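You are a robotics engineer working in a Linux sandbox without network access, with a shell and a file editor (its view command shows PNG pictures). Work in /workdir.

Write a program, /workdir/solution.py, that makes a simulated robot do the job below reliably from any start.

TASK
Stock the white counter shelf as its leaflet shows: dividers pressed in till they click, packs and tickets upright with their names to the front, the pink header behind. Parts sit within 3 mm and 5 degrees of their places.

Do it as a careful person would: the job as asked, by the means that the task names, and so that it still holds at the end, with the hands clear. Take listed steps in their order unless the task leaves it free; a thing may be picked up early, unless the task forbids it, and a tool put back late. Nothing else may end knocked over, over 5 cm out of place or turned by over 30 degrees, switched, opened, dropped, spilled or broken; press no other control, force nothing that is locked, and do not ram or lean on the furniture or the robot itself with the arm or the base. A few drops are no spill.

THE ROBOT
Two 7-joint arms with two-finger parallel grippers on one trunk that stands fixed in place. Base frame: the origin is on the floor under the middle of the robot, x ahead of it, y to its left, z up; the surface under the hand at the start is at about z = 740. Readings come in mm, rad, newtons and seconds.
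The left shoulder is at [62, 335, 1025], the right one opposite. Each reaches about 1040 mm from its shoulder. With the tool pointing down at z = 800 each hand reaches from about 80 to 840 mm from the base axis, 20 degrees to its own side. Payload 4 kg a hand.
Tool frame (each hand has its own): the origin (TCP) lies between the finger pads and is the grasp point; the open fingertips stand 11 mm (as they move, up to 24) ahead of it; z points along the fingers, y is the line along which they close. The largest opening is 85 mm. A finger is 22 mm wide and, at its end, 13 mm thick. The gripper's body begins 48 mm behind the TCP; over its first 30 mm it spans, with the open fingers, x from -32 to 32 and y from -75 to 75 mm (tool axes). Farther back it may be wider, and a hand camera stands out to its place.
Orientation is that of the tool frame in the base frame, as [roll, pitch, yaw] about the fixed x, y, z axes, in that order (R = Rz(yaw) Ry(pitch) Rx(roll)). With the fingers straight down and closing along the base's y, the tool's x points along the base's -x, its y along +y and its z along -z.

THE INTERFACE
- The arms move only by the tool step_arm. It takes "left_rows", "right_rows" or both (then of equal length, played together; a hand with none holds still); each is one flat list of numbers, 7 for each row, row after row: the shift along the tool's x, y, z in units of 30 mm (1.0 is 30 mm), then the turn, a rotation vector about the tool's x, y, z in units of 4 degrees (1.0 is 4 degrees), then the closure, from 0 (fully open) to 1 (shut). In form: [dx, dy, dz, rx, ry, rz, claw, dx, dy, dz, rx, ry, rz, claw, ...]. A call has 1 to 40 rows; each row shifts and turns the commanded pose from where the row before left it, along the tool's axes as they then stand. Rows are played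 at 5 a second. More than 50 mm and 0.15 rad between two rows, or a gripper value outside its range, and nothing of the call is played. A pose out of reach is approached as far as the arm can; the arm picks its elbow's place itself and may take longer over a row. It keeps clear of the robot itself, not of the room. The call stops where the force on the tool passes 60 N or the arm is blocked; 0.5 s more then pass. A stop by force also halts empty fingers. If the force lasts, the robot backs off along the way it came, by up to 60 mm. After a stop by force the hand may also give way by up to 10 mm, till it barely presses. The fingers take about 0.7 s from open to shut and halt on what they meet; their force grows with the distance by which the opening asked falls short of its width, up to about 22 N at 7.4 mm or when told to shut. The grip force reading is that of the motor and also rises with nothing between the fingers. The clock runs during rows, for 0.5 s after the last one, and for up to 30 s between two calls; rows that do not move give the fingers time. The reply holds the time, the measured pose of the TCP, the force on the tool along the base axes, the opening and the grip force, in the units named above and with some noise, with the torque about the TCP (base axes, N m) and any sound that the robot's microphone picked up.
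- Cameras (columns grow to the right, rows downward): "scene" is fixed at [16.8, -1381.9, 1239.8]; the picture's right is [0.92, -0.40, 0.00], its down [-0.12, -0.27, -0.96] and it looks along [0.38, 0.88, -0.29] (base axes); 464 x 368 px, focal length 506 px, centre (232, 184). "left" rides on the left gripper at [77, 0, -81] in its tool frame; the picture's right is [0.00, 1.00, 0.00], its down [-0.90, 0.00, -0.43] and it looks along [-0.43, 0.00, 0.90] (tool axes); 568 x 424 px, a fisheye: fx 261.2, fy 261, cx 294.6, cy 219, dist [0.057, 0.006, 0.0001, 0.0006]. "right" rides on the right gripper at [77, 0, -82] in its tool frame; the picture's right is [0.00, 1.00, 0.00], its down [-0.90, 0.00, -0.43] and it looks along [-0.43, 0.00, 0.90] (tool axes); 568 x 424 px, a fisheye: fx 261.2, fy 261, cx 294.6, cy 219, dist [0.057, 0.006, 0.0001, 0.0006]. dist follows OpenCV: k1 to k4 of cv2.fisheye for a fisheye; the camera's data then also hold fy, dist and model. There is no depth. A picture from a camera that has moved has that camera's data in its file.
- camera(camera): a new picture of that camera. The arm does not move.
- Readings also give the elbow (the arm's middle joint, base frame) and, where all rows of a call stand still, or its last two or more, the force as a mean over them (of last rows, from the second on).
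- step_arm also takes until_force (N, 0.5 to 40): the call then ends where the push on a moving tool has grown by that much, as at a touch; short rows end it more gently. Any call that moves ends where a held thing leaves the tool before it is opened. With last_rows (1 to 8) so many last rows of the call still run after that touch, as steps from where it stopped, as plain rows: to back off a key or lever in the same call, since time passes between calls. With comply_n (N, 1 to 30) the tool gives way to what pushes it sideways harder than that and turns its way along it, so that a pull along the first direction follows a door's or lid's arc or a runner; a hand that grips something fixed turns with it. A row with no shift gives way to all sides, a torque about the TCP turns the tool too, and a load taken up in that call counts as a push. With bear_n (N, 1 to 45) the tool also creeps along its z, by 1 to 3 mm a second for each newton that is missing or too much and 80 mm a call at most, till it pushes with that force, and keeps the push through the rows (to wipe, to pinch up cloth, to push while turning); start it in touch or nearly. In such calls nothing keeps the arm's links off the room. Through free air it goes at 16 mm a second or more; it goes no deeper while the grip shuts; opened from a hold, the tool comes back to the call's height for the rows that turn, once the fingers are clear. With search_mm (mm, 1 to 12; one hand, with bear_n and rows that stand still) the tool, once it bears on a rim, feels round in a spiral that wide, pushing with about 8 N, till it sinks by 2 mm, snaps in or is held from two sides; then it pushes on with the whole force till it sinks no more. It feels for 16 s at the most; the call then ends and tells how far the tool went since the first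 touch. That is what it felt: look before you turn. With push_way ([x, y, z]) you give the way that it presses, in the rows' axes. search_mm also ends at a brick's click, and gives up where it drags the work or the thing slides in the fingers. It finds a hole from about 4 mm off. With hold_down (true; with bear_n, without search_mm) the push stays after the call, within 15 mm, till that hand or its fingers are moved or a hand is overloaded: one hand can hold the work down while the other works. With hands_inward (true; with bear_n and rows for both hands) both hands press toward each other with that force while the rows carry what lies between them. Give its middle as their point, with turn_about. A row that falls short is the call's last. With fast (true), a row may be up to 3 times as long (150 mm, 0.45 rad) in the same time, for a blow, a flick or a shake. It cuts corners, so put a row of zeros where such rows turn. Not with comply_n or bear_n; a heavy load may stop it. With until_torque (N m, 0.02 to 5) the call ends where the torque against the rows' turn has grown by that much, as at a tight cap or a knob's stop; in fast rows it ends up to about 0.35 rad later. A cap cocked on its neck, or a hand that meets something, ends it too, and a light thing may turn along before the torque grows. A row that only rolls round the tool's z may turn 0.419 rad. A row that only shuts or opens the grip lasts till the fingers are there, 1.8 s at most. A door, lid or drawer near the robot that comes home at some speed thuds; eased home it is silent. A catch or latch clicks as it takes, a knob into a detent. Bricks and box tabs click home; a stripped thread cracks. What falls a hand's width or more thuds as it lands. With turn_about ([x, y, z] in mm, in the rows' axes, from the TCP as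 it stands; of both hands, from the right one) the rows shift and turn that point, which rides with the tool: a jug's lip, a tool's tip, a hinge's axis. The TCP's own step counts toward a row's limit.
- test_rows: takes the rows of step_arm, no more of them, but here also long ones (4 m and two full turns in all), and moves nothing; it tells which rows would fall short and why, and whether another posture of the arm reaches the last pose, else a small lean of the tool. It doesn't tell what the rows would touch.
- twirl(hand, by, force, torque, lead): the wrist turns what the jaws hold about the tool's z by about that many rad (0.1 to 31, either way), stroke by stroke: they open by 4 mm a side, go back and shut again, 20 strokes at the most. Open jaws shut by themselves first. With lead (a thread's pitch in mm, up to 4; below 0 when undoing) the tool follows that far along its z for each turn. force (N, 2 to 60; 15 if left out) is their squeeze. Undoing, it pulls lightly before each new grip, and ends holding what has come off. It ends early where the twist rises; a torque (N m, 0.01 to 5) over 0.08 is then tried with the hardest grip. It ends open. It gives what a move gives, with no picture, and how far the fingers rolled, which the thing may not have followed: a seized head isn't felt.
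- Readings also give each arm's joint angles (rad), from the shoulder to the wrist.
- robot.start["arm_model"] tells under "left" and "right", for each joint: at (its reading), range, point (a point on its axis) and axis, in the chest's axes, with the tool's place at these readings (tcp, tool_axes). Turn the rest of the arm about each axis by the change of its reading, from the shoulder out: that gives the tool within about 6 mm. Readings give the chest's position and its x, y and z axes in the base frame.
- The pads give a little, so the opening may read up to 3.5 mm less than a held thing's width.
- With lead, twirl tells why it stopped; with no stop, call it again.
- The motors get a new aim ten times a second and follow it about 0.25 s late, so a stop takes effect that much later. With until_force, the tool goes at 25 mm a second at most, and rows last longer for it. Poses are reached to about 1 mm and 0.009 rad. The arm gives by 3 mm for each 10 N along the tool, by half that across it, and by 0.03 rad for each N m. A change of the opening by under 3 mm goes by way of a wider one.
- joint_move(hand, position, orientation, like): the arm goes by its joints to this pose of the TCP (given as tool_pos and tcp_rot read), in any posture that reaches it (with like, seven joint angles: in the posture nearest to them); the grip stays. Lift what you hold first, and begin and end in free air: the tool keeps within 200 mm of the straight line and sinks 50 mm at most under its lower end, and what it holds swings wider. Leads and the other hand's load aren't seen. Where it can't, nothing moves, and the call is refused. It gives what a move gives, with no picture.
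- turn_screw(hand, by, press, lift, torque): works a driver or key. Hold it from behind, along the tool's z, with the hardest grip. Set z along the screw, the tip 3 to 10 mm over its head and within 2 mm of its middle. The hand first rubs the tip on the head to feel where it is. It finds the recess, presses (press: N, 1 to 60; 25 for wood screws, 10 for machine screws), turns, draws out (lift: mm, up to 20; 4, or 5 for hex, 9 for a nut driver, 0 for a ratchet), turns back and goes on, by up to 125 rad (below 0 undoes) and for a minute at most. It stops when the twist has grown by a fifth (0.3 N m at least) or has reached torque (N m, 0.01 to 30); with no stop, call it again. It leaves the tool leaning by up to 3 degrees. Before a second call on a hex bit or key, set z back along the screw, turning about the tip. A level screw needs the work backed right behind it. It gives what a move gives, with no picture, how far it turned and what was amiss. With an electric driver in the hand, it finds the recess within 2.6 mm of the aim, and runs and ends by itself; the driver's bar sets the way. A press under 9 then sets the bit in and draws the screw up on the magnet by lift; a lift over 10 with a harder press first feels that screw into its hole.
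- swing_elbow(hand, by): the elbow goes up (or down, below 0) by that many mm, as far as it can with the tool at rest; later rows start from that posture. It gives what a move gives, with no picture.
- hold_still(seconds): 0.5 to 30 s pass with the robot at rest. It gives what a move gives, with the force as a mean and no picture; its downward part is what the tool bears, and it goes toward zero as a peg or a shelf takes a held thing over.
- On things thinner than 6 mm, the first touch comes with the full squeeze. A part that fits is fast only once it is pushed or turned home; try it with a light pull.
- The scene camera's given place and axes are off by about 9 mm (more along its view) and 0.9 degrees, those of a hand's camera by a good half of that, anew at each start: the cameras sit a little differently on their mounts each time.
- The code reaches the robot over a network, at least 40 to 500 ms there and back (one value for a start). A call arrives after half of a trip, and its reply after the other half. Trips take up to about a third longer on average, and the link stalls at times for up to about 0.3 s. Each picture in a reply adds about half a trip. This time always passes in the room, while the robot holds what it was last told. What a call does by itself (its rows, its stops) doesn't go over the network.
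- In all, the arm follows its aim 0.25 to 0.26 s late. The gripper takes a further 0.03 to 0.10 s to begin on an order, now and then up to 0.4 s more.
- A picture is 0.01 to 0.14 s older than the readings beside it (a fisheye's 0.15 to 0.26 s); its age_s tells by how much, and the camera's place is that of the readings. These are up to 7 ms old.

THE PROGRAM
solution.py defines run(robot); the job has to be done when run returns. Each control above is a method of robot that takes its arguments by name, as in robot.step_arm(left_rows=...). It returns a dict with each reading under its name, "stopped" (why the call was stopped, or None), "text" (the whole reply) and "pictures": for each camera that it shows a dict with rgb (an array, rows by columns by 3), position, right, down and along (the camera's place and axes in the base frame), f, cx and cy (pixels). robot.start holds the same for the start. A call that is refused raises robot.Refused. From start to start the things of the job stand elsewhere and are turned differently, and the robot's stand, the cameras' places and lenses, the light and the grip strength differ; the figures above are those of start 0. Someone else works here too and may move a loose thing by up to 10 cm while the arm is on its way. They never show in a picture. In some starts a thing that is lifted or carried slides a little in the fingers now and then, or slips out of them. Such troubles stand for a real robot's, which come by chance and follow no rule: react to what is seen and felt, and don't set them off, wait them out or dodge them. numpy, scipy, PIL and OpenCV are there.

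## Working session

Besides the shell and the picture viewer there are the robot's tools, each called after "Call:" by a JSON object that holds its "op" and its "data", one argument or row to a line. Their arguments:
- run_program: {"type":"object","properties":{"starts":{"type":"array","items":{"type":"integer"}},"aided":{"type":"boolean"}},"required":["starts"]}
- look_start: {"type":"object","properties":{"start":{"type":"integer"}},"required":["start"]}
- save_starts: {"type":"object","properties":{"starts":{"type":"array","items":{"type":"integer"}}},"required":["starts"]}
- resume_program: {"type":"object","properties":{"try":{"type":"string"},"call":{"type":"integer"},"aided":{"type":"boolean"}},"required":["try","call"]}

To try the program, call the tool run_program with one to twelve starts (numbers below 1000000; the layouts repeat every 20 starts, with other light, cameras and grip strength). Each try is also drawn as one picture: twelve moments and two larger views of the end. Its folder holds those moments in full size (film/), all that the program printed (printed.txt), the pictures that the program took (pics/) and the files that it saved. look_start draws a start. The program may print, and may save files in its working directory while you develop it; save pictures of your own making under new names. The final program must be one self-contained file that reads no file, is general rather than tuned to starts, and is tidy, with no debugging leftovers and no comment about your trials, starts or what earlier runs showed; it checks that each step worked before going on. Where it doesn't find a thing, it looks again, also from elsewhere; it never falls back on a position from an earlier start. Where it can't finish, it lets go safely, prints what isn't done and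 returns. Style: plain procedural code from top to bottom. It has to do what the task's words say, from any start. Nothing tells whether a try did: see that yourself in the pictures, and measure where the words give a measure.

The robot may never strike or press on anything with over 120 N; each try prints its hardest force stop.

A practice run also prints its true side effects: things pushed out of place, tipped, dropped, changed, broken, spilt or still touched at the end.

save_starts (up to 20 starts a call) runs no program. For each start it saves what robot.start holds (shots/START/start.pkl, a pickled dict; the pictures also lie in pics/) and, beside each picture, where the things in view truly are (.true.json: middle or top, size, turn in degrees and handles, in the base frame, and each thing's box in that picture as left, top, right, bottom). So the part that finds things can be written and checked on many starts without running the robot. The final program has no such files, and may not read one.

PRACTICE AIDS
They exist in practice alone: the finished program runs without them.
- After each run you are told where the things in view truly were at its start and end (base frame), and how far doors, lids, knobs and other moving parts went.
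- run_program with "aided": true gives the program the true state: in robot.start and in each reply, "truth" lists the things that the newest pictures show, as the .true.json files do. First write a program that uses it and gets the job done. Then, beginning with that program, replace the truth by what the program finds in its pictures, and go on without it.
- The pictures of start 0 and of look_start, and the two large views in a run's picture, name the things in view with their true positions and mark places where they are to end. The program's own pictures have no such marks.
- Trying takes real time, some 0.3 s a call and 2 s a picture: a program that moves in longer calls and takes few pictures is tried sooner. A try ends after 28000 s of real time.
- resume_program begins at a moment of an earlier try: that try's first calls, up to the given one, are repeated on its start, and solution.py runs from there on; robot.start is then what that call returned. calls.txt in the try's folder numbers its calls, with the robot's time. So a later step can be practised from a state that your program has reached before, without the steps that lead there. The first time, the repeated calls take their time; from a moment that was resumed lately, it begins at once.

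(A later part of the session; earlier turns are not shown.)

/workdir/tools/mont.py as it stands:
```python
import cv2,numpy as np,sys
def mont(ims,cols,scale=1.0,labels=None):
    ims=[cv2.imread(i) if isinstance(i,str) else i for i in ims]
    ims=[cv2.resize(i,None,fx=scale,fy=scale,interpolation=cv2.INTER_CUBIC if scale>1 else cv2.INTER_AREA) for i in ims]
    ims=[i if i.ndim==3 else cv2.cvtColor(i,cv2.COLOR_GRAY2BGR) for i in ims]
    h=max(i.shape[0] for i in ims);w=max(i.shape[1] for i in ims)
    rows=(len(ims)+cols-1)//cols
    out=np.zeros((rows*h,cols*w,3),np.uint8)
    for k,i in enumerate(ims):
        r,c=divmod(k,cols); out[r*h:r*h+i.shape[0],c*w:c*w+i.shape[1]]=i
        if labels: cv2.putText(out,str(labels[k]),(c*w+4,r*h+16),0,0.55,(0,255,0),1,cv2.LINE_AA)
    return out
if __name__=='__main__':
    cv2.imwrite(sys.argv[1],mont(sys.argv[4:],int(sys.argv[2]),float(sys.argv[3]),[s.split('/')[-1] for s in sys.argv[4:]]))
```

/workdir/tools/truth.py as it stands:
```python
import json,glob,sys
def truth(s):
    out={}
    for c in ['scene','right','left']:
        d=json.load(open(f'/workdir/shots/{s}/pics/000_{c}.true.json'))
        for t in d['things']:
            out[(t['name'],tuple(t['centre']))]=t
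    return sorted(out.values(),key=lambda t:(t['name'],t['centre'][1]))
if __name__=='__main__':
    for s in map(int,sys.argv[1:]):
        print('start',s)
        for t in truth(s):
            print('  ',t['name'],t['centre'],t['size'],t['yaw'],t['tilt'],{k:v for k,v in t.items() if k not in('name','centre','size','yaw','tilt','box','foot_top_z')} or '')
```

Call:
{"op": "run_program", "data": {
  "starts": [0,1,2,3]
}}

```text
start 0: the program ran to its end; ended at 56 s after 58 calls; force stops 0; side effects: none; picture: runs/005_start0/film.png
truly, at the start (base frame, mm): counter shelf middle [505.0, -152.0, 785.0], turned -93.0 degrees; white travel pack middle [542.0, 261.0, 776.0], turned -68.0 degrees; white travel pack middle [412.0, -422.0, 776.0], turned 171.0 degrees; white lane ticket middle [287.0, -2.0, 766.0], turned -90.0 degrees; yellow travel pack middle [634.0, -508.0, 776.0], turned 81.0 degrees; yellow travel pack middle [440.0, 152.0, 776.0], turned 13.0 degrees; yellow lane ticket middle [287.0, 148.0, 766.0], turned -90.0 degrees; blue travel pack middle [447.0, -547.0, 776.0], turned -80.0 degrees; blue travel pack middle [552.0, 118.0, 776.0], turned -108.0 degrees; blue lane ticket middle [287.0, -77.0, 766.0], turned -90.0 degrees; black travel pack middle [444.0, 268.0, 776.0], turned 85.0 degrees; black travel pack middle [521.0, -431.0, 776.0], turned -60.0 degrees; black lane ticket middle [287.0, 73.0, 766.0], turned -90.0 degrees; pink header board middle [292.0, -475.0, 779.0], turned -90.0 degrees; lane divider middle [307.0, -185.0, 766.0], turned -103.0 degrees; lane divider middle [325.0, -245.0, 766.0], turned -89.0 degrees
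truly, at the end (base frame, mm): counter shelf middle [505.0, -152.0, 785.0], turned -93.0 degrees; white travel pack middle [542.0, 261.0, 776.0], turned -68.0 degrees; white travel pack middle [412.0, -422.0, 776.0], turned 171.0 degrees; white lane ticket middle [287.0, -2.0, 766.0], turned -90.0 degrees; yellow travel pack middle [634.0, -508.0, 776.0], turned 81.0 degrees; yellow travel pack middle [440.0, 152.0, 776.0], turned 13.0 degrees; yellow lane ticket middle [287.0, 148.0, 766.0], turned -90.0 degrees; blue travel pack middle [447.0, -547.0, 776.0], turned -80.0 degrees; blue travel pack middle [552.0, 118.0, 776.0], turned -108.0 degrees; blue lane ticket middle [287.0, -77.0, 766.0], turned -90.0 degrees; black travel pack middle [444.0, 268.0, 776.0], turned 85.0 degrees; black travel pack middle [521.0, -431.0, 776.0], turned -60.0 degrees; black lane ticket middle [287.0, 73.0, 766.0], turned -90.0 degrees; pink header board middle [292.0, -475.0, 779.0], turned -90.0 degrees; lane divider middle [307.0, -185.0, 766.0], turned -103.0 degrees; lane divider middle [325.0, -245.0, 766.0], turned -89.0 degrees
 -0.5, -0.3]
[2, 0, 0] 40 {} err [ 0.  -0.1 -1. ] [-0.03  0.   -0.02] 38.0 [0.0, -0.7, 0.4]
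[0, 2, 0] 40 {} err [-0.3  0.3 -0.9] [-0.03 -0.11 -0.02] 38.8 [-0.1, -0.3, 1.0]
[-2, 0, 0] 40 {} err [-1.  -0.6 -1. ] [-0.03 -0.11 -0.02] 39.5 [0.2, 0.2, -0.2]
[0, -2, 0] 40 {} err [-0.4 -0.3  0.4] [-0.03 -0.11 -0.02] 40.3 [0.6, 0.3, 0.4]
[0.5, 0, 0] 40 {} err [-0.8 -0.2 -1. ] [-0.03  0.   -0.02] 41.1 [0.9, 0.1, 0.0]
[0, 0.5, 0] 40 {} err [-0.8 -0.7 -0.9] [-0.03  0.   -0.02] 41.9 [-0.3, -0.5, 0.8]
[0.5, 0, 0] 40 {} err [ 0.1 -0.2  0.4] [-0.03  0.   -0.02] 42.8 [-0.6, -1.5, 0.6]
[0, 0.5, 0] 40 {} err [-0.1 -0.7  0.2] [-0.03  0.   -0.02] 43.6 [0.4, -0.6, 0.2]
[0, 0, 0] 40 {} err [ 0.  -0.7  0.3] [-0.03  0.   -0.02] 45.2 [-0.1, -0.2, 0.6]
[0, 0, 0] 40 {} err [ 0.  -0.7  0.3] [-0.03  0.   -0.02] 46.8 [-0.2, 0.0, 0.3]
still right [ 451.  -199.7  931.3] err [ 0.  -0.7  0.3] [-0.03  0.   -0.02] F [0.2, -0.3, -0.6] T [-0.03, 0.02, 0.03] w 68.6 g 0.0 t 47.8 None ["right joints allow a turn about the tool's z of: [6.283, -1.396]"]
still right [ 451.  -199.7  931.3] err [ 0.  -0.7  0.3] [-0.03  0.   -0.02] F [0.0, 0.1, -0.2] T [0.0, -0.02, 0.02] w 51.4 g 0.0 t 48.9 None ["right joints allow a turn about the tool's z of: [6.283, -1.396]"]
still right [ 451.  -199.7  931.3] err [ 0.  -0.7  0.3] [-0.03  0.   -0.02] F [0.1, -0.3, -0.1] T [0.0, -0.02, -0.01] w 47.0 g 0.1 t 50.0 None ["right joints allow a turn about the tool's z of: [6.283, -1.396]"]
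still right [ 451.  -199.7  931.3] err [ 0.  -0.7  0.3] [-0.03  0.   -0.02] F [-0.9, -0.1, 0.0] T [0.01, 0.0, -0.01] w 42.1 g 0.1 t 51.1 None ["right joints allow a turn about the tool's z of: [6.283, -1.396]"]
still right [ 451.  -199.7  931.3] err [ 0.  -0.7  0.3] [-0.03  0.   -0.02] F [0.5, -0.4, -1.0] T [0.0, -0.01, -0.01] w 17.1 g 0.0 t 52.5 None ["right joints allow a turn about the tool's z of: [6.283, -1.396]"]
still right [ 451.  -199.7  931.3] err [ 0.  -0.7  0.3] [-0.03  0.   -0.02] F [0.2, 0.1, -0.9] T [0.04, 0.01, 0.0] w 8.5 g 0.0 t 53.6 None ["right joints allow a turn about the tool's z of: [6.283, -1.396]"]
still right [ 451.  -199.7  931.3] err [ 0.  -0.7  0.3] [-0.03  0.   -0.02] F [-0.9, 0.4, 0.6] T [0.03, 0.01, -0.03] w 0.1 g 16.2 t 54.7 None ["right joints allow a turn about the tool's z of: [6.283, -1.396]"]
still right [ 451.  -199.7  931.3] err [ 0.  -0.7  0.3] [-0.03  0.   -0.02] F [0.3, -0.2, 0.2] T [0.01, 0.0, 0.05] w 12.8 g 0.0 t 56.0 None ["right joints allow a turn about the tool's z of: [6.283, -1.396]"]

start 1: the program ran to its end; ended at 60 s after 58 calls; force stops 0; side effects: none; picture: runs/005_start1/film.png
truly, at the start (base frame, mm): counter shelf middle [503.0, -94.0, 785.0], turned -90.0 degrees; white travel pack middle [621.0, 264.0, 776.0], turned -115.0 degrees; white travel pack middle [394.0, -350.0, 776.0], turned -96.0 degrees; white lane ticket middle [287.0, 48.0, 766.0], turned -90.0 degrees; yellow travel pack middle [617.0, -472.0, 776.0], turned -109.0 degrees; yellow travel pack middle [364.0, 120.0, 776.0], turned -100.0 degrees; yellow lane ticket middle [287.0, 198.0, 766.0], turned -90.0 degrees; blue travel pack middle [531.0, -500.0, 776.0], turned -87.0 degrees; blue travel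 pack middle [522.0, 168.0, 776.0], turned -87.0 degrees; blue lane ticket middle [287.0, -27.0, 766.0], turned -90.0 degrees; black travel pack middle [444.0, 289.0, 776.0], turned 139.0 degrees; black travel pack middle [529.0, -371.0, 776.0], turned -90.0 degrees; black lane ticket middle [287.0, 123.0, 766.0], turned -90.0 degrees; pink header board middle [292.0, -425.0, 779.0], turned -90.0 degrees; lane divider middle [306.0, -114.0, 766.0], turned -66.0 degrees; lane divider middle [312.0, -197.0, 766.0], turned -101.0 degrees
truly, at the end (base frame, mm): counter shelf middle [503.0, -94.0, 785.0], turned -90.0 degrees; white travel pack middle [621.0, 264.0, 776.0], turned -115.0 degrees; white travel pack middle [394.0, -350.0, 776.0], turned -96.0 degrees; white lane ticket middle [287.0, 48.0, 766.0], turned -90.0 degrees; yellow travel pack middle [617.0, -472.0, 776.0], turned -109.0 degrees; yellow travel pack middle [364.0, 120.0, 776.0], turned -100.0 degrees; yellow lane ticket middle [287.0, 198.0, 766.0], turned -90.0 degrees; blue travel pack middle [531.0, -500.0, 776.0], turned -87.0 degrees; blue travel pack middle [522.0, 168.0, 776.0], turned -87.0 degrees; blue lane ticket middle [287.0, -27.0, 766.0], turned -90.0 degrees; black travel pack middle [444.0, 289.0, 776.0], turned 139.0 degrees; black travel pack middle [529.0, -371.0, 776.0], turned -90.0 degrees; black lane ticket middle [287.0, 123.0, 766.0], turned -90.0 degrees; pink header board middle [292.0, -425.0, 779.0], turned -90.0 degrees; lane divider middle [306.0, -114.0, 766.0], turned -66.0 degrees; lane divider middle [312.0, -197.0, 766.0], turned -101.0 degrees
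 -0.6]
[2, 0, 0] 40 {} err [ 0.5 -0.1  1.3] [-0.02 -0.    0.03] 39.9 [0.0, 0.4, 0.6]
[0, 2, 0] 40 {} err [ 0.  -0.7  1. ] [-0.02 -0.    0.03] 40.8 [0.0, 0.7, -0.3]
[-2, 0, 0] 40 {} err [ 0.3 -0.2  0.5] [-0.02 -0.    0.03] 41.7 [-0.3, 0.5, 0.3]
[0, -2, 0] 40 {} err [-0.5  0.   0.9] [-0.02 -0.    0.03] 42.5 [-0.3, 0.3, 0.9]
[0.5, 0, 0] 40 {} err [-0.8  0.   1. ] [-0.02 -0.    0.03] 43.4 [0.0, -0.2, 0.2]
[0, 0.5, 0] 40 {} err [-0.9 -0.5  1. ] [-0.02 -0.    0.03] 44.3 [-0.4, -1.0, -0.6]
[0.5, 0, 0] 40 {} err [-0.6 -0.3 -0.2] [-0.02 -0.    0.03] 45.1 [-1.1, -0.3, -0.1]
[0, 0.5, 0] 40 {} err [ 0.  -0.2  0. ] [-0.02 -0.    0.03] 46.0 [0.5, 0.5, -1.2]
[0, 0, 0] 40 {} err [-0.1 -0.2 -0.1] [-0.02 -0.    0.03] 47.7 [0.1, -0.5, 0.6]
[0, 0, 0] 40 {} err [-0.1 -0.2 -0.1] [-0.02 -0.    0.03] 49.3 [0.3, -0.4, -0.3]
still right [ 450.9 -199.2  930.9] err [-0.1 -0.2 -0.1] [-0.02 -0.    0.03] F [-0.1, -0.4, 1.2] T [0.02, -0.01, 0.03] w 68.6 g 0.1 t 50.4 None ["right joints allow a turn about the tool's z of: [6.283, -1.396]"]
still right [ 450.9 -199.2  930.9] err [-0.1 -0.2 -0.1] [-0.02 -0.    0.03] F [0.3, 0.3, -0.6] T [0.02, 0.01, 0.01] w 51.4 g 0.0 t 51.7 None ["right joints allow a turn about the tool's z of: [6.283, -1.396]"]
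still right [ 450.9 -199.2  930.9] err [-0.1 -0.2 -0.1] [-0.02 -0.    0.03] F [-0.1, -0.8, 0.8] T [-0.05, 0.01, -0.02] w 47.5 g 0.0 t 52.8 None ["right joints allow a turn about the tool's z of: [6.283, -1.396]"]
still right [ 450.9 -199.2  930.9] err [-0.1 -0.2 -0.1] [-0.02 -0.    0.03] F [0.5, 0.5, -0.5] T [0.01, 0.01, -0.06] w 42.1 g 0.1 t 54.1 None ["right joints allow a turn about the tool's z of: [6.283, -1.396]"]
still right [ 450.9 -199.2  930.9] err [-0.1 -0.2 -0.1] [-0.02 -0.    0.03] F [-0.5, 0.8, -0.3] T [0.0, -0.01, 0.0] w 17.3 g 0.1 t 55.4 None ["right joints allow a turn about the tool's z of: [6.283, -1.396]"]
still right [ 450.9 -199.2  930.9] err [-0.1 -0.2 -0.1] [-0.02 -0.    0.03] F [-1.1, 0.2, 0.1] T [-0.01, -0.03, -0.01] w 8.6 g 0.0 t 56.7 None ["right joints allow a turn about the tool's z of: [6.283, -1.396]"]
still right [ 450.9 -199.2  930.9] err [-0.1 -0.2 -0.1] [-0.02 -0.    0.03] F [0.1, -0.8, -0.7] T [0.03, 0.0, -0.01] w 0.0 g 31.1 t 58.0 None ["right joints allow a turn about the tool's z of: [6.283, -1.396]"]
still right [ 450.9 -199.2  930.9] err [-0.1 -0.2 -0.1] [-0.02 -0.    0.03] F [0.2, -0.2, 0.9] T [0.01, 0.01, 0.01] w 12.8 g 0.1 t 59.3 None ["right joints allow a turn about the tool's z of: [6.283, -1.396]"]

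start 2: the program ran to its end; ended at 57 s after 58 calls; force stops 0; side effects: none; picture: runs/005_start2/film.png
truly, at the start (base frame, mm): counter shelf middle [497.0, -57.0, 785.0], turned -82.0 degrees; white travel pack middle [630.0, 287.0, 776.0], turned -151.0 degrees; white travel pack middle [414.0, -338.0, 776.0], turned -90.0 degrees; white lane ticket middle [287.0, 98.0, 766.0], turned -90.0 degrees; yellow travel pack middle [565.0, -460.0, 776.0], turned 3.0 degrees; yellow travel pack middle [421.0, 239.0, 776.0], turned 44.0 degrees; yellow lane ticket middle [287.0, 248.0, 766.0], turned -90.0 degrees; blue travel pack middle [435.0, -452.0, 776.0], turned 20.0 degrees; blue travel pack middle [536.0, 217.0, 776.0], turned -100.0 degrees; blue lane ticket middle [287.0, 23.0, 766.0], turned -90.0 degrees; black travel pack middle [385.0, 355.0, 776.0], turned -124.0 degrees; black travel pack middle [575.0, -364.0, 776.0], turned -66.0 degrees; black lane ticket middle [287.0, 173.0, 766.0], turned -90.0 degrees; pink header board middle [292.0, -375.0, 779.0], turned -90.0 degrees; lane divider middle [294.0, -80.0, 766.0], turned -117.0 degrees; lane divider middle [303.0, -149.0, 766.0], turned -88.0 degrees
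truly, at the end (base frame, mm): counter shelf middle [497.0, -57.0, 785.0], turned -82.0 degrees; white travel pack middle [630.0, 287.0, 776.0], turned -151.0 degrees; white travel pack middle [414.0, -338.0, 776.0], turned -90.0 degrees; white lane ticket middle [287.0, 98.0, 766.0], turned -90.0 degrees; yellow travel pack middle [565.0, -460.0, 776.0], turned 3.0 degrees; yellow travel pack middle [421.0, 239.0, 776.0], turned 44.0 degrees; yellow lane ticket middle [287.0, 248.0, 766.0], turned -90.0 degrees; blue travel pack middle [435.0, -452.0, 776.0], turned 20.0 degrees; blue travel pack middle [536.0, 217.0, 776.0], turned -100.0 degrees; blue lane ticket middle [287.0, 23.0, 766.0], turned -90.0 degrees; black travel pack middle [385.0, 355.0, 776.0], turned -124.0 degrees; black travel pack middle [575.0, -364.0, 776.0], turned -66.0 degrees; black lane ticket middle [287.0, 173.0, 766.0], turned -90.0 degrees; pink header board middle [292.0, -375.0, 779.0], turned -90.0 degrees; lane divider middle [294.0, -80.0, 766.0], turned -117.0 degrees; lane divider middle [303.0, -149.0, 766.0], turned -88.0 degrees
[ 0.  -0.2 -0.3] [0.09 0.   0.09] 38.0 [-0.1, 0.3, -0.2]
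[2, 0, 0] 40 {} err [-0.4  0.3 -0.1] [0.09 0.   0.09] 38.9 [0.2, -0.3, -0.3]
[0, 2, 0] 40 {} err [-0.2 -0.2 -0.4] [0.09 0.   0.09] 39.7 [-0.3, 0.5, -0.7]
[-2, 0, 0] 40 {} err [ 0.1 -0.4 -0.1] [0.09 0.   0.09] 40.5 [0.6, -0.2, -0.2]
[0, -2, 0] 40 {} err [ 0.4 -0.6 -0.2] [0.09 0.   0.09] 41.3 [-0.2, -0.3, 0.3]
[0.5, 0, 0] 40 {} err [ 0.  -0.5 -0.1] [0.09 0.   0.09] 42.2 [0.0, -0.8, -0.1]
[0, 0.5, 0] 40 {} err [-0.2  0.3  0.1] [0.09 0.   0.09] 43.0 [-0.2, -0.4, 0.1]
[0.5, 0, 0] 40 {} err [ 0.3  0.2 -0.1] [0.09 0.   0.09] 43.8 [0.9, -0.6, 0.6]
[0, 0.5, 0] 40 {} err [ 0.3 -0.3 -0.1] [0.09 0.   0.09] 44.6 [-0.4, 0.1, -0.7]
[0, 0, 0] 40 {} err [ 0.3 -0.3 -0.1] [0.09 0.   0.09] 46.2 [0.5, 0.8, 0.2]
[0, 0, 0] 40 {} err [ 0.3 -0.3 -0.1] [0.09 0.   0.09] 47.8 [-0.7, 0.1, -0.9]
still right [ 451.3 -199.3  930.9] err [ 0.3 -0.3 -0.1] [0.09 0.   0.09] F [-0.1, -0.9, -0.3] T [0.0, -0.02, 0.01] w 68.2 g 0.2 t 48.8 None ["right joints allow a turn about the tool's z of: [6.283, -1.396]"]
still right [ 451.3 -199.3  930.9] err [ 0.3 -0.3 -0.1] [0.09 0.   0.09] F [-0.1, 0.8, -0.3] T [0.02, 0.0, 0.01] w 50.7 g 0.0 t 50.0 None ["right joints allow a turn about the tool's z of: [6.283, -1.396]"]
still right [ 451.3 -199.3  930.9] err [ 0.3 -0.3 -0.1] [0.09 0.   0.09] F [-0.8, -0.2, 0.0] T [0.0, -0.01, 0.01] w 47.2 g 0.1 t 51.0 None ["right joints allow a turn about the tool's z of: [6.283, -1.396]"]
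still right [ 451.3 -199.3  930.9] err [ 0.3 -0.3 -0.1] [0.09 0.   0.09] F [-0.6, -0.3, 0.0] T [-0.02, 0.01, 0.0] w 42.2 g 0.1 t 52.2 None ["right joints allow a turn about the tool's z of: [6.283, -1.396]"]
still right [ 451.3 -199.3  930.9] err [ 0.3 -0.3 -0.1] [0.09 0.   0.09] F [-0.4, 0.9, -0.3] T [-0.01, 0.01, -0.01] w 17.2 g 0.1 t 53.4 None ["right joints allow a turn about the tool's z of: [6.283, -1.396]"]
still right [ 451.3 -199.3  930.9] err [ 0.3 -0.3 -0.1] [0.09 0.   0.09] F [1.3, -0.6, -0.6] T [0.0, 0.02, 0.01] w 8.6 g 0.0 t 54.6 None ["right joints allow a turn about the tool's z of: [6.283, -1.396]"]
still right [ 451.3 -199.3  930.9] err [ 0.3 -0.3 -0.1] [0.09 0.   0.09] F [-0.1, -1.0, 0.0] T [0.01, -0.03, -0.01] w 0.0 g 35.1 t 55.9 None ["right joints allow a turn about the tool's z of: [6.283, -1.396]"]
still right [ 451.3 -199.3  930.9] err [ 0.3 -0.3 -0.1] [0.09 0.   0.09] F [-0.6, 0.9, 0.7] T [0.03, -0.04, 0.01] w 12.8 g 0.1 t 57.0 None ["right joints allow a turn about the tool's z of: [6.283, -1.396]"]

start 3: the program ran to its end; ended at 60 s after 58 calls; force stops 0; side effects: none; picture: runs/005_start3/film.png
truly, at the start (base frame, mm): counter shelf middle [574.0, -143.0, 785.0], turned -89.0 degrees; white travel pack middle [681.0, 212.0, 776.0], turned -87.0 degrees; white travel pack middle [480.0, -413.0, 776.0], turned -105.0 degrees; white lane ticket middle [337.0, -2.0, 766.0], turned -90.0 degrees; yellow travel pack middle [701.0, -479.0, 776.0], turned 79.0 degrees; yellow travel pack middle [399.0, 118.0, 776.0], turned -88.0 degrees; yellow lane ticket middle [337.0, 148.0, 766.0], turned -90.0 degrees; blue travel pack middle [600.0, -523.0, 776.0], turned -94.0 degrees; blue travel pack middle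 [531.0, 148.0, 776.0], turned -58.0 degrees; blue lane ticket middle [337.0, -77.0, 766.0], turned -90.0 degrees; black travel pack middle [475.0, 278.0, 776.0], turned -134.0 degrees; black travel pack middle [623.0, -405.0, 776.0], turned 104.0 degrees; black lane ticket middle [337.0, 73.0, 766.0], turned -90.0 degrees; pink header board middle [342.0, -475.0, 779.0], turned -90.0 degrees; lane divider middle [353.0, -184.0, 766.0], turned -92.0 degrees; lane divider middle [402.0, -254.0, 766.0], turned -101.0 degrees
truly, at the end (base frame, mm): counter shelf middle [574.0, -143.0, 785.0], turned -89.0 degrees; white travel pack middle [681.0, 212.0, 776.0], turned -87.0 degrees; white travel pack middle [480.0, -413.0, 776.0], turned -105.0 degrees; white lane ticket middle [337.0, -2.0, 766.0], turned -90.0 degrees; yellow travel pack middle [701.0, -479.0, 776.0], turned 79.0 degrees; yellow travel pack middle [399.0, 118.0, 776.0], turned -88.0 degrees; yellow lane ticket middle [337.0, 148.0, 766.0], turned -90.0 degrees; blue travel pack middle [600.0, -523.0, 776.0], turned -94.0 degrees; blue travel pack middle [531.0, 148.0, 776.0], turned -58.0 degrees; blue lane ticket middle [337.0, -77.0, 766.0], turned -90.0 degrees; black travel pack middle [475.0, 278.0, 776.0], turned -134.0 degrees; black travel pack middle [623.0, -405.0, 776.0], turned 104.0 degrees; black lane ticket middle [337.0, 73.0, 766.0], turned -90.0 degrees; pink header board middle [342.0, -475.0, 779.0], turned -90.0 degrees; lane divider middle [353.0, -184.0, 766.0], turned -92.0 degrees; lane divider middle [402.0, -254.0, 766.0], turned -101.0 degrees
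, -0.7]
[2, 0, 0] 40 {} err [ 0.1  0.2 -0.2] [-0.03 -0.11  0.02] 39.3 [0.1, -0.3, 0.6]
[0, 2, 0] 40 {} err [-0.4 -0.4 -0.2] [-0.03 -0.    0.02] 40.2 [0.9, -0.5, -0.3]
[-2, 0, 0] 40 {} err [-0.7 -0.5 -0.2] [-0.03 -0.    0.02] 41.0 [0.0, -0.3, 0.0]
[0, -2, 0] 40 {} err [-0.3 -0.1 -0.1] [-0.03 -0.    0.02] 41.9 [-0.5, 0.6, -0.8]
[0.5, 0, 0] 40 {} err [ 0.2 -0.9  0.2] [-0.03 -0.11  0.02] 42.7 [0.3, -1.0, 0.1]
[0, 0.5, 0] 40 {} err [ 0.1 -1.3  0.1] [-0.03 -0.    0.02] 43.6 [-0.1, 0.2, -0.4]
[0.5, 0, 0] 40 {} err [-0.1 -0.1 -0.1] [-0.03 -0.11  0.02] 44.4 [-0.3, -1.5, -0.3]
[0, 0.5, 0] 40 {} err [-0.3 -0.6 -0.2] [-0.03 -0.    0.02] 45.3 [0.0, -0.1, 1.2]
[0, 0, 0] 40 {} err [-0.2 -0.6 -0.1] [-0.03 -0.    0.02] 46.9 [-0.2, 0.1, 0.5]
[0, 0, 0] 40 {} err [-0.3 -0.6 -0.1] [-0.03 -0.    0.02] 48.6 [-0.1, 0.4, 0.0]
still right [ 450.8 -199.6  930.9] err [-0.2 -0.6 -0.1] [-0.03 -0.    0.02] F [-0.6, 0.5, -0.5] T [-0.02, -0.02, -0.02] w 68.3 g 0.1 t 49.8 None ["right joints allow a turn about the tool's z of: [6.283, -1.396]"]
still right [ 450.7 -199.6  930.9] err [-0.3 -0.6 -0.1] [-0.03 -0.    0.02] F [-0.1, 0.4, 0.5] T [0.0, 0.02, 0.01] w 51.1 g 0.0 t 51.1 None ["right joints allow a turn about the tool's z of: [6.283, -1.396]"]
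still right [ 450.8 -199.6  930.9] err [-0.2 -0.6 -0.1] [-0.03 -0.    0.02] F [1.3, -0.5, -0.6] T [0.02, 0.02, 0.03] w 46.9 g 0.0 t 52.3 None ["right joints allow a turn about the tool's z of: [6.283, -1.396]"]
still right [ 450.8 -199.6  930.9] err [-0.2 -0.6 -0.1] [-0.03 -0.    0.02] F [-0.1, -0.5, -1.1] T [0.04, 0.01, 0.01] w 42.4 g 0.1 t 53.4 None ["right joints allow a turn about the tool's z of: [6.283, -1.396]"]
still right [ 450.8 -199.6  930.9] err [-0.2 -0.6 -0.1] [-0.03 -0.    0.02] F [0.1, 0.2, 0.1] T [0.0, 0.0, -0.03] w 17.0 g 0.0 t 55.1 None ["right joints allow a turn about the tool's z of: [6.283, -1.396]"]
still right [ 450.8 -199.6  930.9] err [-0.2 -0.6 -0.1] [-0.03 -0.    0.02] F [0.4, 0.7, -0.3] T [0.02, -0.02, 0.01] w 8.9 g 0.0 t 56.3 None ["right joints allow a turn about the tool's z of: [6.283, -1.396]"]
still right [ 450.8 -199.6  930.9] err [-0.2 -0.6 -0.1] [-0.03 -0.    0.02] F [0.5, 0.3, -0.5] T [0.02, 0.03, 0.03] w 0.3 g 27.5 t 57.6 None ["right joints allow a turn about the tool's z of: [6.283, -1.396]"]
still right [ 450.8 -199.6  930.9] err [-0.2 -0.6 -0.1] [-0.03 -0.    0.02] F [-0.4, -0.1, -0.2] T [-0.01, 0.02, 0.02] w 12.5 g 0.2 t 59.2 None ["right joints allow a turn about the tool's z of: [6.283, -1.396]"]
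```

```bash
cd /workdir; ls runs; cut -c1-150 runs/005_start0/printed.txt; echo;  cut -c1-80 runs/*_start2/printed.txt | head -30
```

```text
002_start1
003_start0
004_start0
005_start0
005_start1
005_start2
005_start3
move right [ 448.1 -202.3  951.3] err [-1.9 -2.3  1.3] [ 0.03 -0.11  0.03] F [1.5, 0.4, 0.2] T [-0.02, 0.0, -0.02] w 85.1 g 0.0 t 2.0 None ["right joi
[0, 0, -1] 40 {} err [-0.3 -1.7  1.1] [0.03 0.   0.03] 2.8 [0.7, 0.3, -0.4]
[0, 0, -1] 40 {} err [-0.5 -2.   1.1] [0.03 0.   0.03] 3.6 [0.3, 0.4, -0.4]
[0, 0, -1] 40 {} err [ 0.  -0.9  0. ] [0.03 0.   0.03] 4.4 [0.9, -0.1, -0.2]
[0, 0, -4] 40 {} err [ 0.  -0.6 -0.3] [0.09 0.   0.03] 5.2 [0.5, 0.6, 0.6]
[0, 0, -4] 40 {} err [ 0.1 -0.6  0.4] [0.03 0.   0.03] 6.0 [-0.3, 0.0, 0.3]
[0, 0, -4] 40 {} err [-0.1 -0.9  0.2] [0.03 0.   0.03] 6.8 [0.0, -0.4, 0.3]
[0, 0, -4] 40 {} err [ 0.  -0.9 -0.3] [0.03 0.   0.03] 7.6 [-0.7, 0.0, 0.6]
[0, 0, -10] 40 {} err [ 0.  -1.5 -0.1] [0.03 0.   0.03] 8.4 [-0.4, 1.0, 0.3]
[0, 0, -10] 40 {} err [-0.3 -1.6 -0.5] [0.03 0.   0.03] 9.3 [-0.4, 0.2, -0.7]
[0, 0, -10] 40 {} err [-0.1 -1.4  0.2] [ 0.03 -0.11  0.03] 10.1 [0.3, 0.1, 0.6]
[0, 0, -10] 40 {} err [-0.4 -1.4 -0.3] [0.03 0.   0.09] 10.9 [0.7, 0.0, 0.4]
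[0, 0, 10] 40 {} err [-0.1 -1.3  0.3] [ 0.09 -0.11  0.03] 11.7 [-0.1, 0.6, 0.0]
[0, 0, 10] 40 {} err [-0.4 -1.2 -1. ] [ 0.03 -0.11  0.03] 12.5 [0.3, 0.6, 0.2]
[0, 0, 10] 40 {} err [-1.4 -1.5 -1. ] [ 0.03 -0.11  0.03] 13.3 [-0.8, 0.0, 0.4]
[0, 0, 10] 40 {} err [-1.5 -0.9 -1.2] [ 0.09 -0.11  0.03] 14.1 [0.6, -0.1, -0.4]
[0, 0, -40] 40 {} err [-2.2  2.9 -1.7] [0.03 0.11 0.03] 14.9 [0.1, 0.3, 0.8]
[0, 0, 40] 40 {} err [-1.1 -0.7 -1. ] [ 0.09 -0.23  0.03] 15.7 [0.6, -0.6, 0.0]
[0, 0, -40] 40 {} err [ 0.1 -2.5 -0.3] [-0.03  0.11  0.09] 16.5 [0.0, 0.0, -0.5]
[0, 0, 40] 40 {} err [-0.1 -2.   0.3] [ 0.09 -0.17  0.02] 17.3 [-0.9, -0.1, 0.2]
[0, 0, -40] 4 {} err [-0.5 -0.5 -0.6] [-0.03  0.   -0.02] 19.9 [-0.4, 0.1, 0.2]
[0, 0, 40] 4 {} err [ 0.7 -0.8  1.3] [-0.03 -0.11 -0.02] 22.5 [-0.2, -0.7, -0.6]
[0, 0, -40] 4 {} err [ 0.5 -0.7  0.5] [-0.03  0.   -0.02] 25.1 [0.5, -0.9, 0.3]
[0, 0, 40] 4 {} err [-0.1 -1.6  0.4] [-0.03 -0.11 -0.02] 27.6 [-0.2, 0.0, -0.5]
[0, 0, -20] 4 {'until_force': 5} err [ 0.  -0.2  0.7] [-0.03  0.   -0.02] 29.2 [0.7, -0.1, 0.4]
[0, 0, 20] 4 {'until_force': 5} err [ 0.  -0.8 -0.9] [-0.03 -0.11 -0.02] 30.8 [-0.3, -0.5, 0.3]
[0, 0, -20] 4 {'until_force': 5} err [ 0.  -0.1 -1.1] [-0.03  0.   -0.02] 32.4 [-0.1, -0.2, -1.2]
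[0, 0, 20] 4 {'until_force': 5} err [ 0.6 -1.3 -0.8] [-0.03 -0.11 -0.02] 34.0 [0.6, -0.3, 0.0]
[2, 0, 0] 40 {} err [ 0.6 -0.2 -0.3] [-0.03  0.   -0.02] 34.8 [-0.3, -0.3, -0.2]
[0, 2, 0] 40 {} err [ 1.  -0.5  0.6] [-0.03  0.   -0.02] 35.6 [-0.6, 0.3, 0.0]
[-2, 0, 0] 40 {} err [ 0.3 -0.1  0.1] [-0.03 -0.11 -0.02] 36.4 [-0.1, -0.3, -1.2]
[0, -2, 0] 40 {} err [1.1 0.3 0.1] [-0.03 -0.11 -0.02] 37.2 [-0.8, -0.5, -0.3]
[2, 0, 0] 40 {} err [ 0.  -0.1 -1. ] [-0.03  0.   -0.02] 38.0 [0.0, -0.7, 0.4]
[0, 2, 0] 40 {} err [-0.3  0.3 -0.9] [-0.03 -0.11 -0.02] 38.8 [-0.1, -0.3, 1.0]
[-2, 0, 0] 40 {} err [-1.  -0.6 -1. ] [-0.03 -0.11 -0.02] 39.5 [0.2, 0.2, -0.2]
[0, -2, 0] 40 {} err [-0.4 -0.3  0.4] [-0.03 -0.11 -0.02] 40.3 [0.6, 0.3, 0.4]
[0.5, 0, 0] 40 {} err [-0.8 -0.2 -1. ] [-0.03  0.   -0.02] 41.1 [0.9, 0.1, 0.0]
[0, 0.5, 0] 40 {} err [-0.8 -0.7 -0.9] [-0.03  0.   -0.02] 41.9 [-0.3, -0.5, 0.8]
[0.5, 0, 0] 40 {} err [ 0.1 -0.2  0.4] [-0.03  0.   -0.02] 42.8 [-0.6, -1.5, 0.6]
[0, 0.5, 0] 40 {} err [-0.1 -0.7  0.2] [-0.03  0.   -0.02] 43.6 [0.4, -0.6, 0.2]
[0, 0, 0] 40 {} err [ 0.  -0.7  0.3] [-0.03  0.   -0.02] 45.2 [-0.1, -0.2, 0.6]
[0, 0, 0] 40 {} err [ 0.  -0.7  0.3] [-0.03  0.   -0.02] 46.8 [-0.2, 0.0, 0.3]
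still right [ 451.  -199.7  931.3] err [ 0.  -0.7  0.3] [-0.03  0.   -0.02] F [0.2, -0.3, -0.6] T [-0.03, 0.02, 0.03] w 68.6 g 0.0 t 47.8 None ["right
still right [ 451.  -199.7  931.3] err [ 0.  -0.7  0.3] [-0.03  0.   -0.02] F [0.0, 0.1, -0.2] T [0.0, -0.02, 0.02] w 51.4 g 0.0 t 48.9 None ["right j
still right [ 451.  -199.7  931.3] err [ 0.  -0.7  0.3] [-0.03  0.   -0.02] F [0.1, -0.3, -0.1] T [0.0, -0.02, -0.01] w 47.0 g 0.1 t 50.0 None ["right
still right [ 451.  -199.7  931.3] err [ 0.  -0.7  0.3] [-0.03  0.   -0.02] F [-0.9, -0.1, 0.0] T [0.01, 0.0, -0.01] w 42.1 g 0.1 t 51.1 None ["right 
still right [ 451.  -199.7  931.3] err [ 0.  -0.7  0.3] [-0.03  0.   -0.02] F [0.5, -0.4, -1.0] T [0.0, -0.01, -0.01] w 17.1 g 0.0 t 52.5 None ["right
still right [ 451.  -199.7  931.3] err [ 0.  -0.7  0.3] [-0.03  0.   -0.02] F [0.2, 0.1, -0.9] T [0.04, 0.01, 0.0] w 8.5 g 0.0 t 53.6 None ["right joi
still right [ 451.  -199.7  931.3] err [ 0.  -0.7  0.3] [-0.03  0.   -0.02] F [-0.9, 0.4, 0.6] T [0.03, 0.01, -0.03] w 0.1 g 16.2 t 54.7 None ["right 
still right [ 451.  -199.7  931.3] err [ 0.  -0.7  0.3] [-0.03  0.   -0.02] F [0.3, -0.2, 0.2] T [0.01, 0.0, 0.05] w 12.8 g 0.0 t 56.0 None ["right jo

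move right [ 449.7 -200.6  949.4] err [-0.3 -0.6 -0.6] [0.09 0.   0.09] F [-0.2,
[0, 0, -1] 40 {} err [-0.4 -0.4 -0.6] [0.09 0.   0.09] 2.8 [0.4, 0.4, 1.2]
[0, 0, -1] 40 {} err [-0.5 -0.5  0.5] [0.09 0.   0.09] 3.6 [0.1, -0.5, 0.1]
[0, 0, -1] 40 {} err [-0.2 -0.5  0.1] [0.09 0.   0.09] 4.5 [-0.2, 0.3, -0.5]
[0, 0, -4] 40 {} err [-0.3 -0.2 -0.2] [0.09 0.   0.09] 5.3 [0.1, 0.0, -0.3]
[0, 0, -4] 40 {} err [-0.3 -0.6 -0.3] [0.09 0.   0.09] 6.1 [0.0, 0.5, -0.6]
[0, 0, -4] 40 {} err [ 0.  -0.3  0.1] [0.09 0.   0.09] 6.9 [0.4, 0.2, 0.8]
[0, 0, -4] 40 {} err [-0.2 -0.2 -0.6] [0.09 0.11 0.09] 7.7 [0.8, -0.2, 0.9]
[0, 0, -10] 40 {} err [ 0.4 -0.2  0.3] [0.09 0.   0.09] 8.6 [0.1, 0.0, -0.6]
[0, 0, -10] 40 {} err [ 0.1 -0.2 -0.4] [0.09 0.11 0.09] 9.4 [0.3, 0.0, 0.8]
[0, 0, -10] 40 {} err [ 0.  -0.1 -0.2] [0.09 0.   0.09] 10.2 [-0.2, 0.1, 0.2]
[0, 0, -10] 40 {} err [ 0.2 -0.4 -0.2] [0.09 0.   0.09] 11.0 [0.2, -0.6, 0.7]
[0, 0, 10] 40 {} err [0.4 0.  0.3] [ 0.09 -0.11  0.09] 11.8 [0.3, -0.5, 0.2]
[0, 0, 10] 40 {} err [ 0.  -0.3 -0.3] [0.09 0.   0.09] 12.7 [-0.1, -0.7, 0.4]
[0, 0, 10] 40 {} err [-0.1 -0.4  0.6] [ 0.09 -0.11  0.09] 13.5 [0.4, -0.3, -0.4]
[0, 0, 10] 40 {} err [-0.4 -0.1  0.2] [0.09 0.   0.09] 14.3 [0.3, 0.3, -0.4]
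[0, 0, -40] 40 {} err [-0.7  0.5 -0.6] [0.09 0.11 0.09] 15.1 [0.8, 0.2, -0.1]
[0, 0, 40] 40 {} err [-0.8 -0.4  0.1] [ 0.09 -0.11  0.09] 15.9 [0.3, 0.3, 0.6]
[0, 0, -40] 40 {} err [-0.4 -0.8 -0.7] [0.09 0.   0.09] 16.7 [-0.5, -0.3, 0.2]
[0, 0, 40] 40 {} err [-1.1 -1.2 -0.3] [ 0.09 -0.11  0.09] 17.6 [0.3, -0.4, -0.3]
[0, 0, -40] 4 {} err [ 0.1  0.  -0.6] [0.09 0.11 0.09] 20.2 [0.0, 0.8, -0.4]
[0, 0, 40] 4 {} err [-0.1 -0.3 -0.2] [0.09 0.   0.09] 22.8 [-0.5, -0.6, 1.0]
[0, 0, -40] 4 {} err [ 0.  -0.2  0.2] [0.09 0.   0.09] 25.4 [-0.1, 0.7, -1.2]
[0, 0, 40] 4 {} err [-0.2  0.2  0.2] [0.09 0.   0.09] 28.0 [-0.1, 0.5, -1.1]
[0, 0, -20] 4 {'until_force': 5} err [-0.1 -0.1 -0.2] [0.09 0.   0.09] 29.6 [0.4
[0, 0, 20] 4 {'until_force': 5} err [-0.8 -0.1  0.1] [0.09 0.   0.09] 31.3 [0.6,
[0, 0, -20] 4 {'until_force': 5} err [ 0.1 -0.5  0. ] [0.09 0.   0.09] 32.9 [-0.
[0, 0, 20] 4 {'until_force': 5} err [ 0.2 -0.6  0.1] [0.09 0.   0.09] 34.6 [0.2,
[2, 0, 0] 40 {} err [ 0.  -0.7 -0.4] [0.09 0.   0.09] 35.6 [0.5, 0.2, -0.8]
[0, 2, 0] 40 {} err [-0.3 -0.4 -0.3] [0.09 0.   0.09] 36.4 [0.0, -0.1, 0.0]
```

Call:
{"op": "save_starts", "data": {
  "starts": [20,21,22,23,24,25,26,27,28,29,30,31,32,33,34,35,36,37,38,39]
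}}

```text
shots/20: start.pkl, pics/000_scene.true.json, pics/000_right.true.json, pics/000_left.true.json
shots/21: start.pkl, pics/000_scene.true.json, pics/000_right.true.json, pics/000_left.true.json
shots/22: start.pkl, pics/000_scene.true.json, pics/000_right.true.json, pics/000_left.true.json
shots/23: start.pkl, pics/000_scene.true.json, pics/000_right.true.json, pics/000_left.true.json
shots/24: start.pkl, pics/000_scene.true.json, pics/000_right.true.json, pics/000_left.true.json
shots/25: start.pkl, pics/000_scene.true.json, pics/000_right.true.json, pics/000_left.true.json
shots/26: start.pkl, pics/000_scene.true.json, pics/000_right.true.json, pics/000_left.true.json
shots/27: start.pkl, pics/000_scene.true.json, pics/000_right.true.json, pics/000_left.true.json
shots/28: start.pkl, pics/000_scene.true.json, pics/000_right.true.json, pics/000_left.true.json
shots/29: start.pkl, pics/000_scene.true.json, pics/000_right.true.json, pics/000_left.true.json
shots/30: start.pkl, pics/000_scene.true.json, pics/000_right.true.json, pics/000_left.true.json
shots/31: start.pkl, pics/000_scene.true.json, pics/000_right.true.json, pics/000_left.true.json
shots/32: start.pkl, pics/000_scene.true.json, pics/000_right.true.json, pics/000_left.true.json
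shots/33: start.pkl, pics/000_scene.true.json, pics/000_right.true.json, pics/000_left.true.json
shots/34: start.pkl, pics/000_scene.true.json, pics/000_right.true.json, pics/000_left.true.json
shots/35: start.pkl, pics/000_scene.true.json, pics/000_right.true.json, pics/000_left.true.json
shots/36: start.pkl, pics/000_scene.true.json, pics/000_right.true.json, pics/000_left.true.json
shots/37: start.pkl, pics/000_scene.true.json, pics/000_right.true.json, pics/000_left.true.json
shots/38: start.pkl, pics/000_scene.true.json, pics/000_right.true.json, pics/000_left.true.json
shots/39: start.pkl, pics/000_scene.true.json, pics/000_right.true.json, pics/000_left.true.json
```

Call:
{"op": "save_starts", "data": {
  "starts": [40,41,42,43,44,45,46,47,48,49,50,51,52,53,54,55,56,57,58,59]
}}

```text
shots/40: start.pkl, pics/000_scene.true.json, pics/000_right.true.json, pics/000_left.true.json
shots/41: start.pkl, pics/000_scene.true.json, pics/000_right.true.json, pics/000_left.true.json
shots/42: start.pkl, pics/000_scene.true.json, pics/000_right.true.json, pics/000_left.true.json
shots/43: start.pkl, pics/000_scene.true.json, pics/000_right.true.json, pics/000_left.true.json
shots/44: start.pkl, pics/000_scene.true.json, pics/000_right.true.json, pics/000_left.true.json
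shots/45: start.pkl, pics/000_scene.true.json, pics/000_right.true.json, pics/000_left.true.json
shots/46: start.pkl, pics/000_scene.true.json, pics/000_right.true.json, pics/000_left.true.json
shots/47: start.pkl, pics/000_scene.true.json, pics/000_right.true.json, pics/000_left.true.json
shots/48: start.pkl, pics/000_scene.true.json, pics/000_right.true.json, pics/000_left.true.json
shots/49: start.pkl, pics/000_scene.true.json, pics/000_right.true.json, pics/000_left.true.json
shots/50: start.pkl, pics/000_scene.true.json, pics/000_right.true.json, pics/000_left.true.json
shots/51: start.pkl, pics/000_scene.true.json, pics/000_right.true.json, pics/000_left.true.json
shots/52: start.pkl, pics/000_scene.true.json, pics/000_right.true.json, pics/000_left.true.json
shots/53: start.pkl, pics/000_scene.true.json, pics/000_right.true.json, pics/000_left.true.json
shots/54: start.pkl, pics/000_scene.true.json, pics/000_right.true.json, pics/000_left.true.json
shots/55: start.pkl, pics/000_scene.true.json, pics/000_right.true.json, pics/000_left.true.json
shots/56: start.pkl, pics/000_scene.true.json, pics/000_right.true.json, pics/000_left.true.json
shots/57: start.pkl, pics/000_scene.true.json, pics/000_right.true.json, pics/000_left.true.json
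shots/58: start.pkl, pics/000_scene.true.json, pics/000_right.true.json, pics/000_left.true.json
shots/59: start.pkl, pics/000_scene.true.json, pics/000_right.true.json, pics/000_left.true.json
```

```bash
cd /workdir; python3 - <<'E'
import sys; sys.path.insert(0,'tools')
from mont import *
from truth import truth
cv2.imwrite('view/a.png',mont([cv2.imread(f'shots/{s}/pics/000_{"right" if s%2 else "left"}.png')[:330] for s in range(20,60)],6,0.56,list(range(20,60))))
for s in (0,20,40): print([(t['name'][:3],t['centre'][:2],t['yaw']) for t in truth(s)][:7])
E
```

```text
[('bla', [287.0, 73.0], -90.0), ('bla', [521.0, -431.0], -60.0), ('bla', [444.0, 268.0], 85.0), ('blu', [287.0, -77.0], -90.0), ('blu', [447.0, -547.0], -80.0), ('blu', [552.0, 118.0], -108.0), ('cou', [505.0, -152.0], -93.0)]
[('bla', [287.0, 73.0], -90.0), ('bla', [521.0, -431.0], -60.0), ('bla', [444.0, 268.0], 85.0), ('blu', [287.0, -77.0], -90.0), ('blu', [447.0, -547.0], -80.0), ('blu', [552.0, 118.0], -108.0), ('cou', [505.0, -152.0], -93.0)]
[('bla', [287.0, 73.0], -90.0), ('bla', [521.0, -431.0], -60.0), ('bla', [444.0, 268.0], 85.0), ('blu', [287.0, -77.0], -90.0), ('blu', [447.0, -547.0], -80.0), ('blu', [552.0, 118.0], -108.0), ('cou', [505.0, -152.0], -93.0)]
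```

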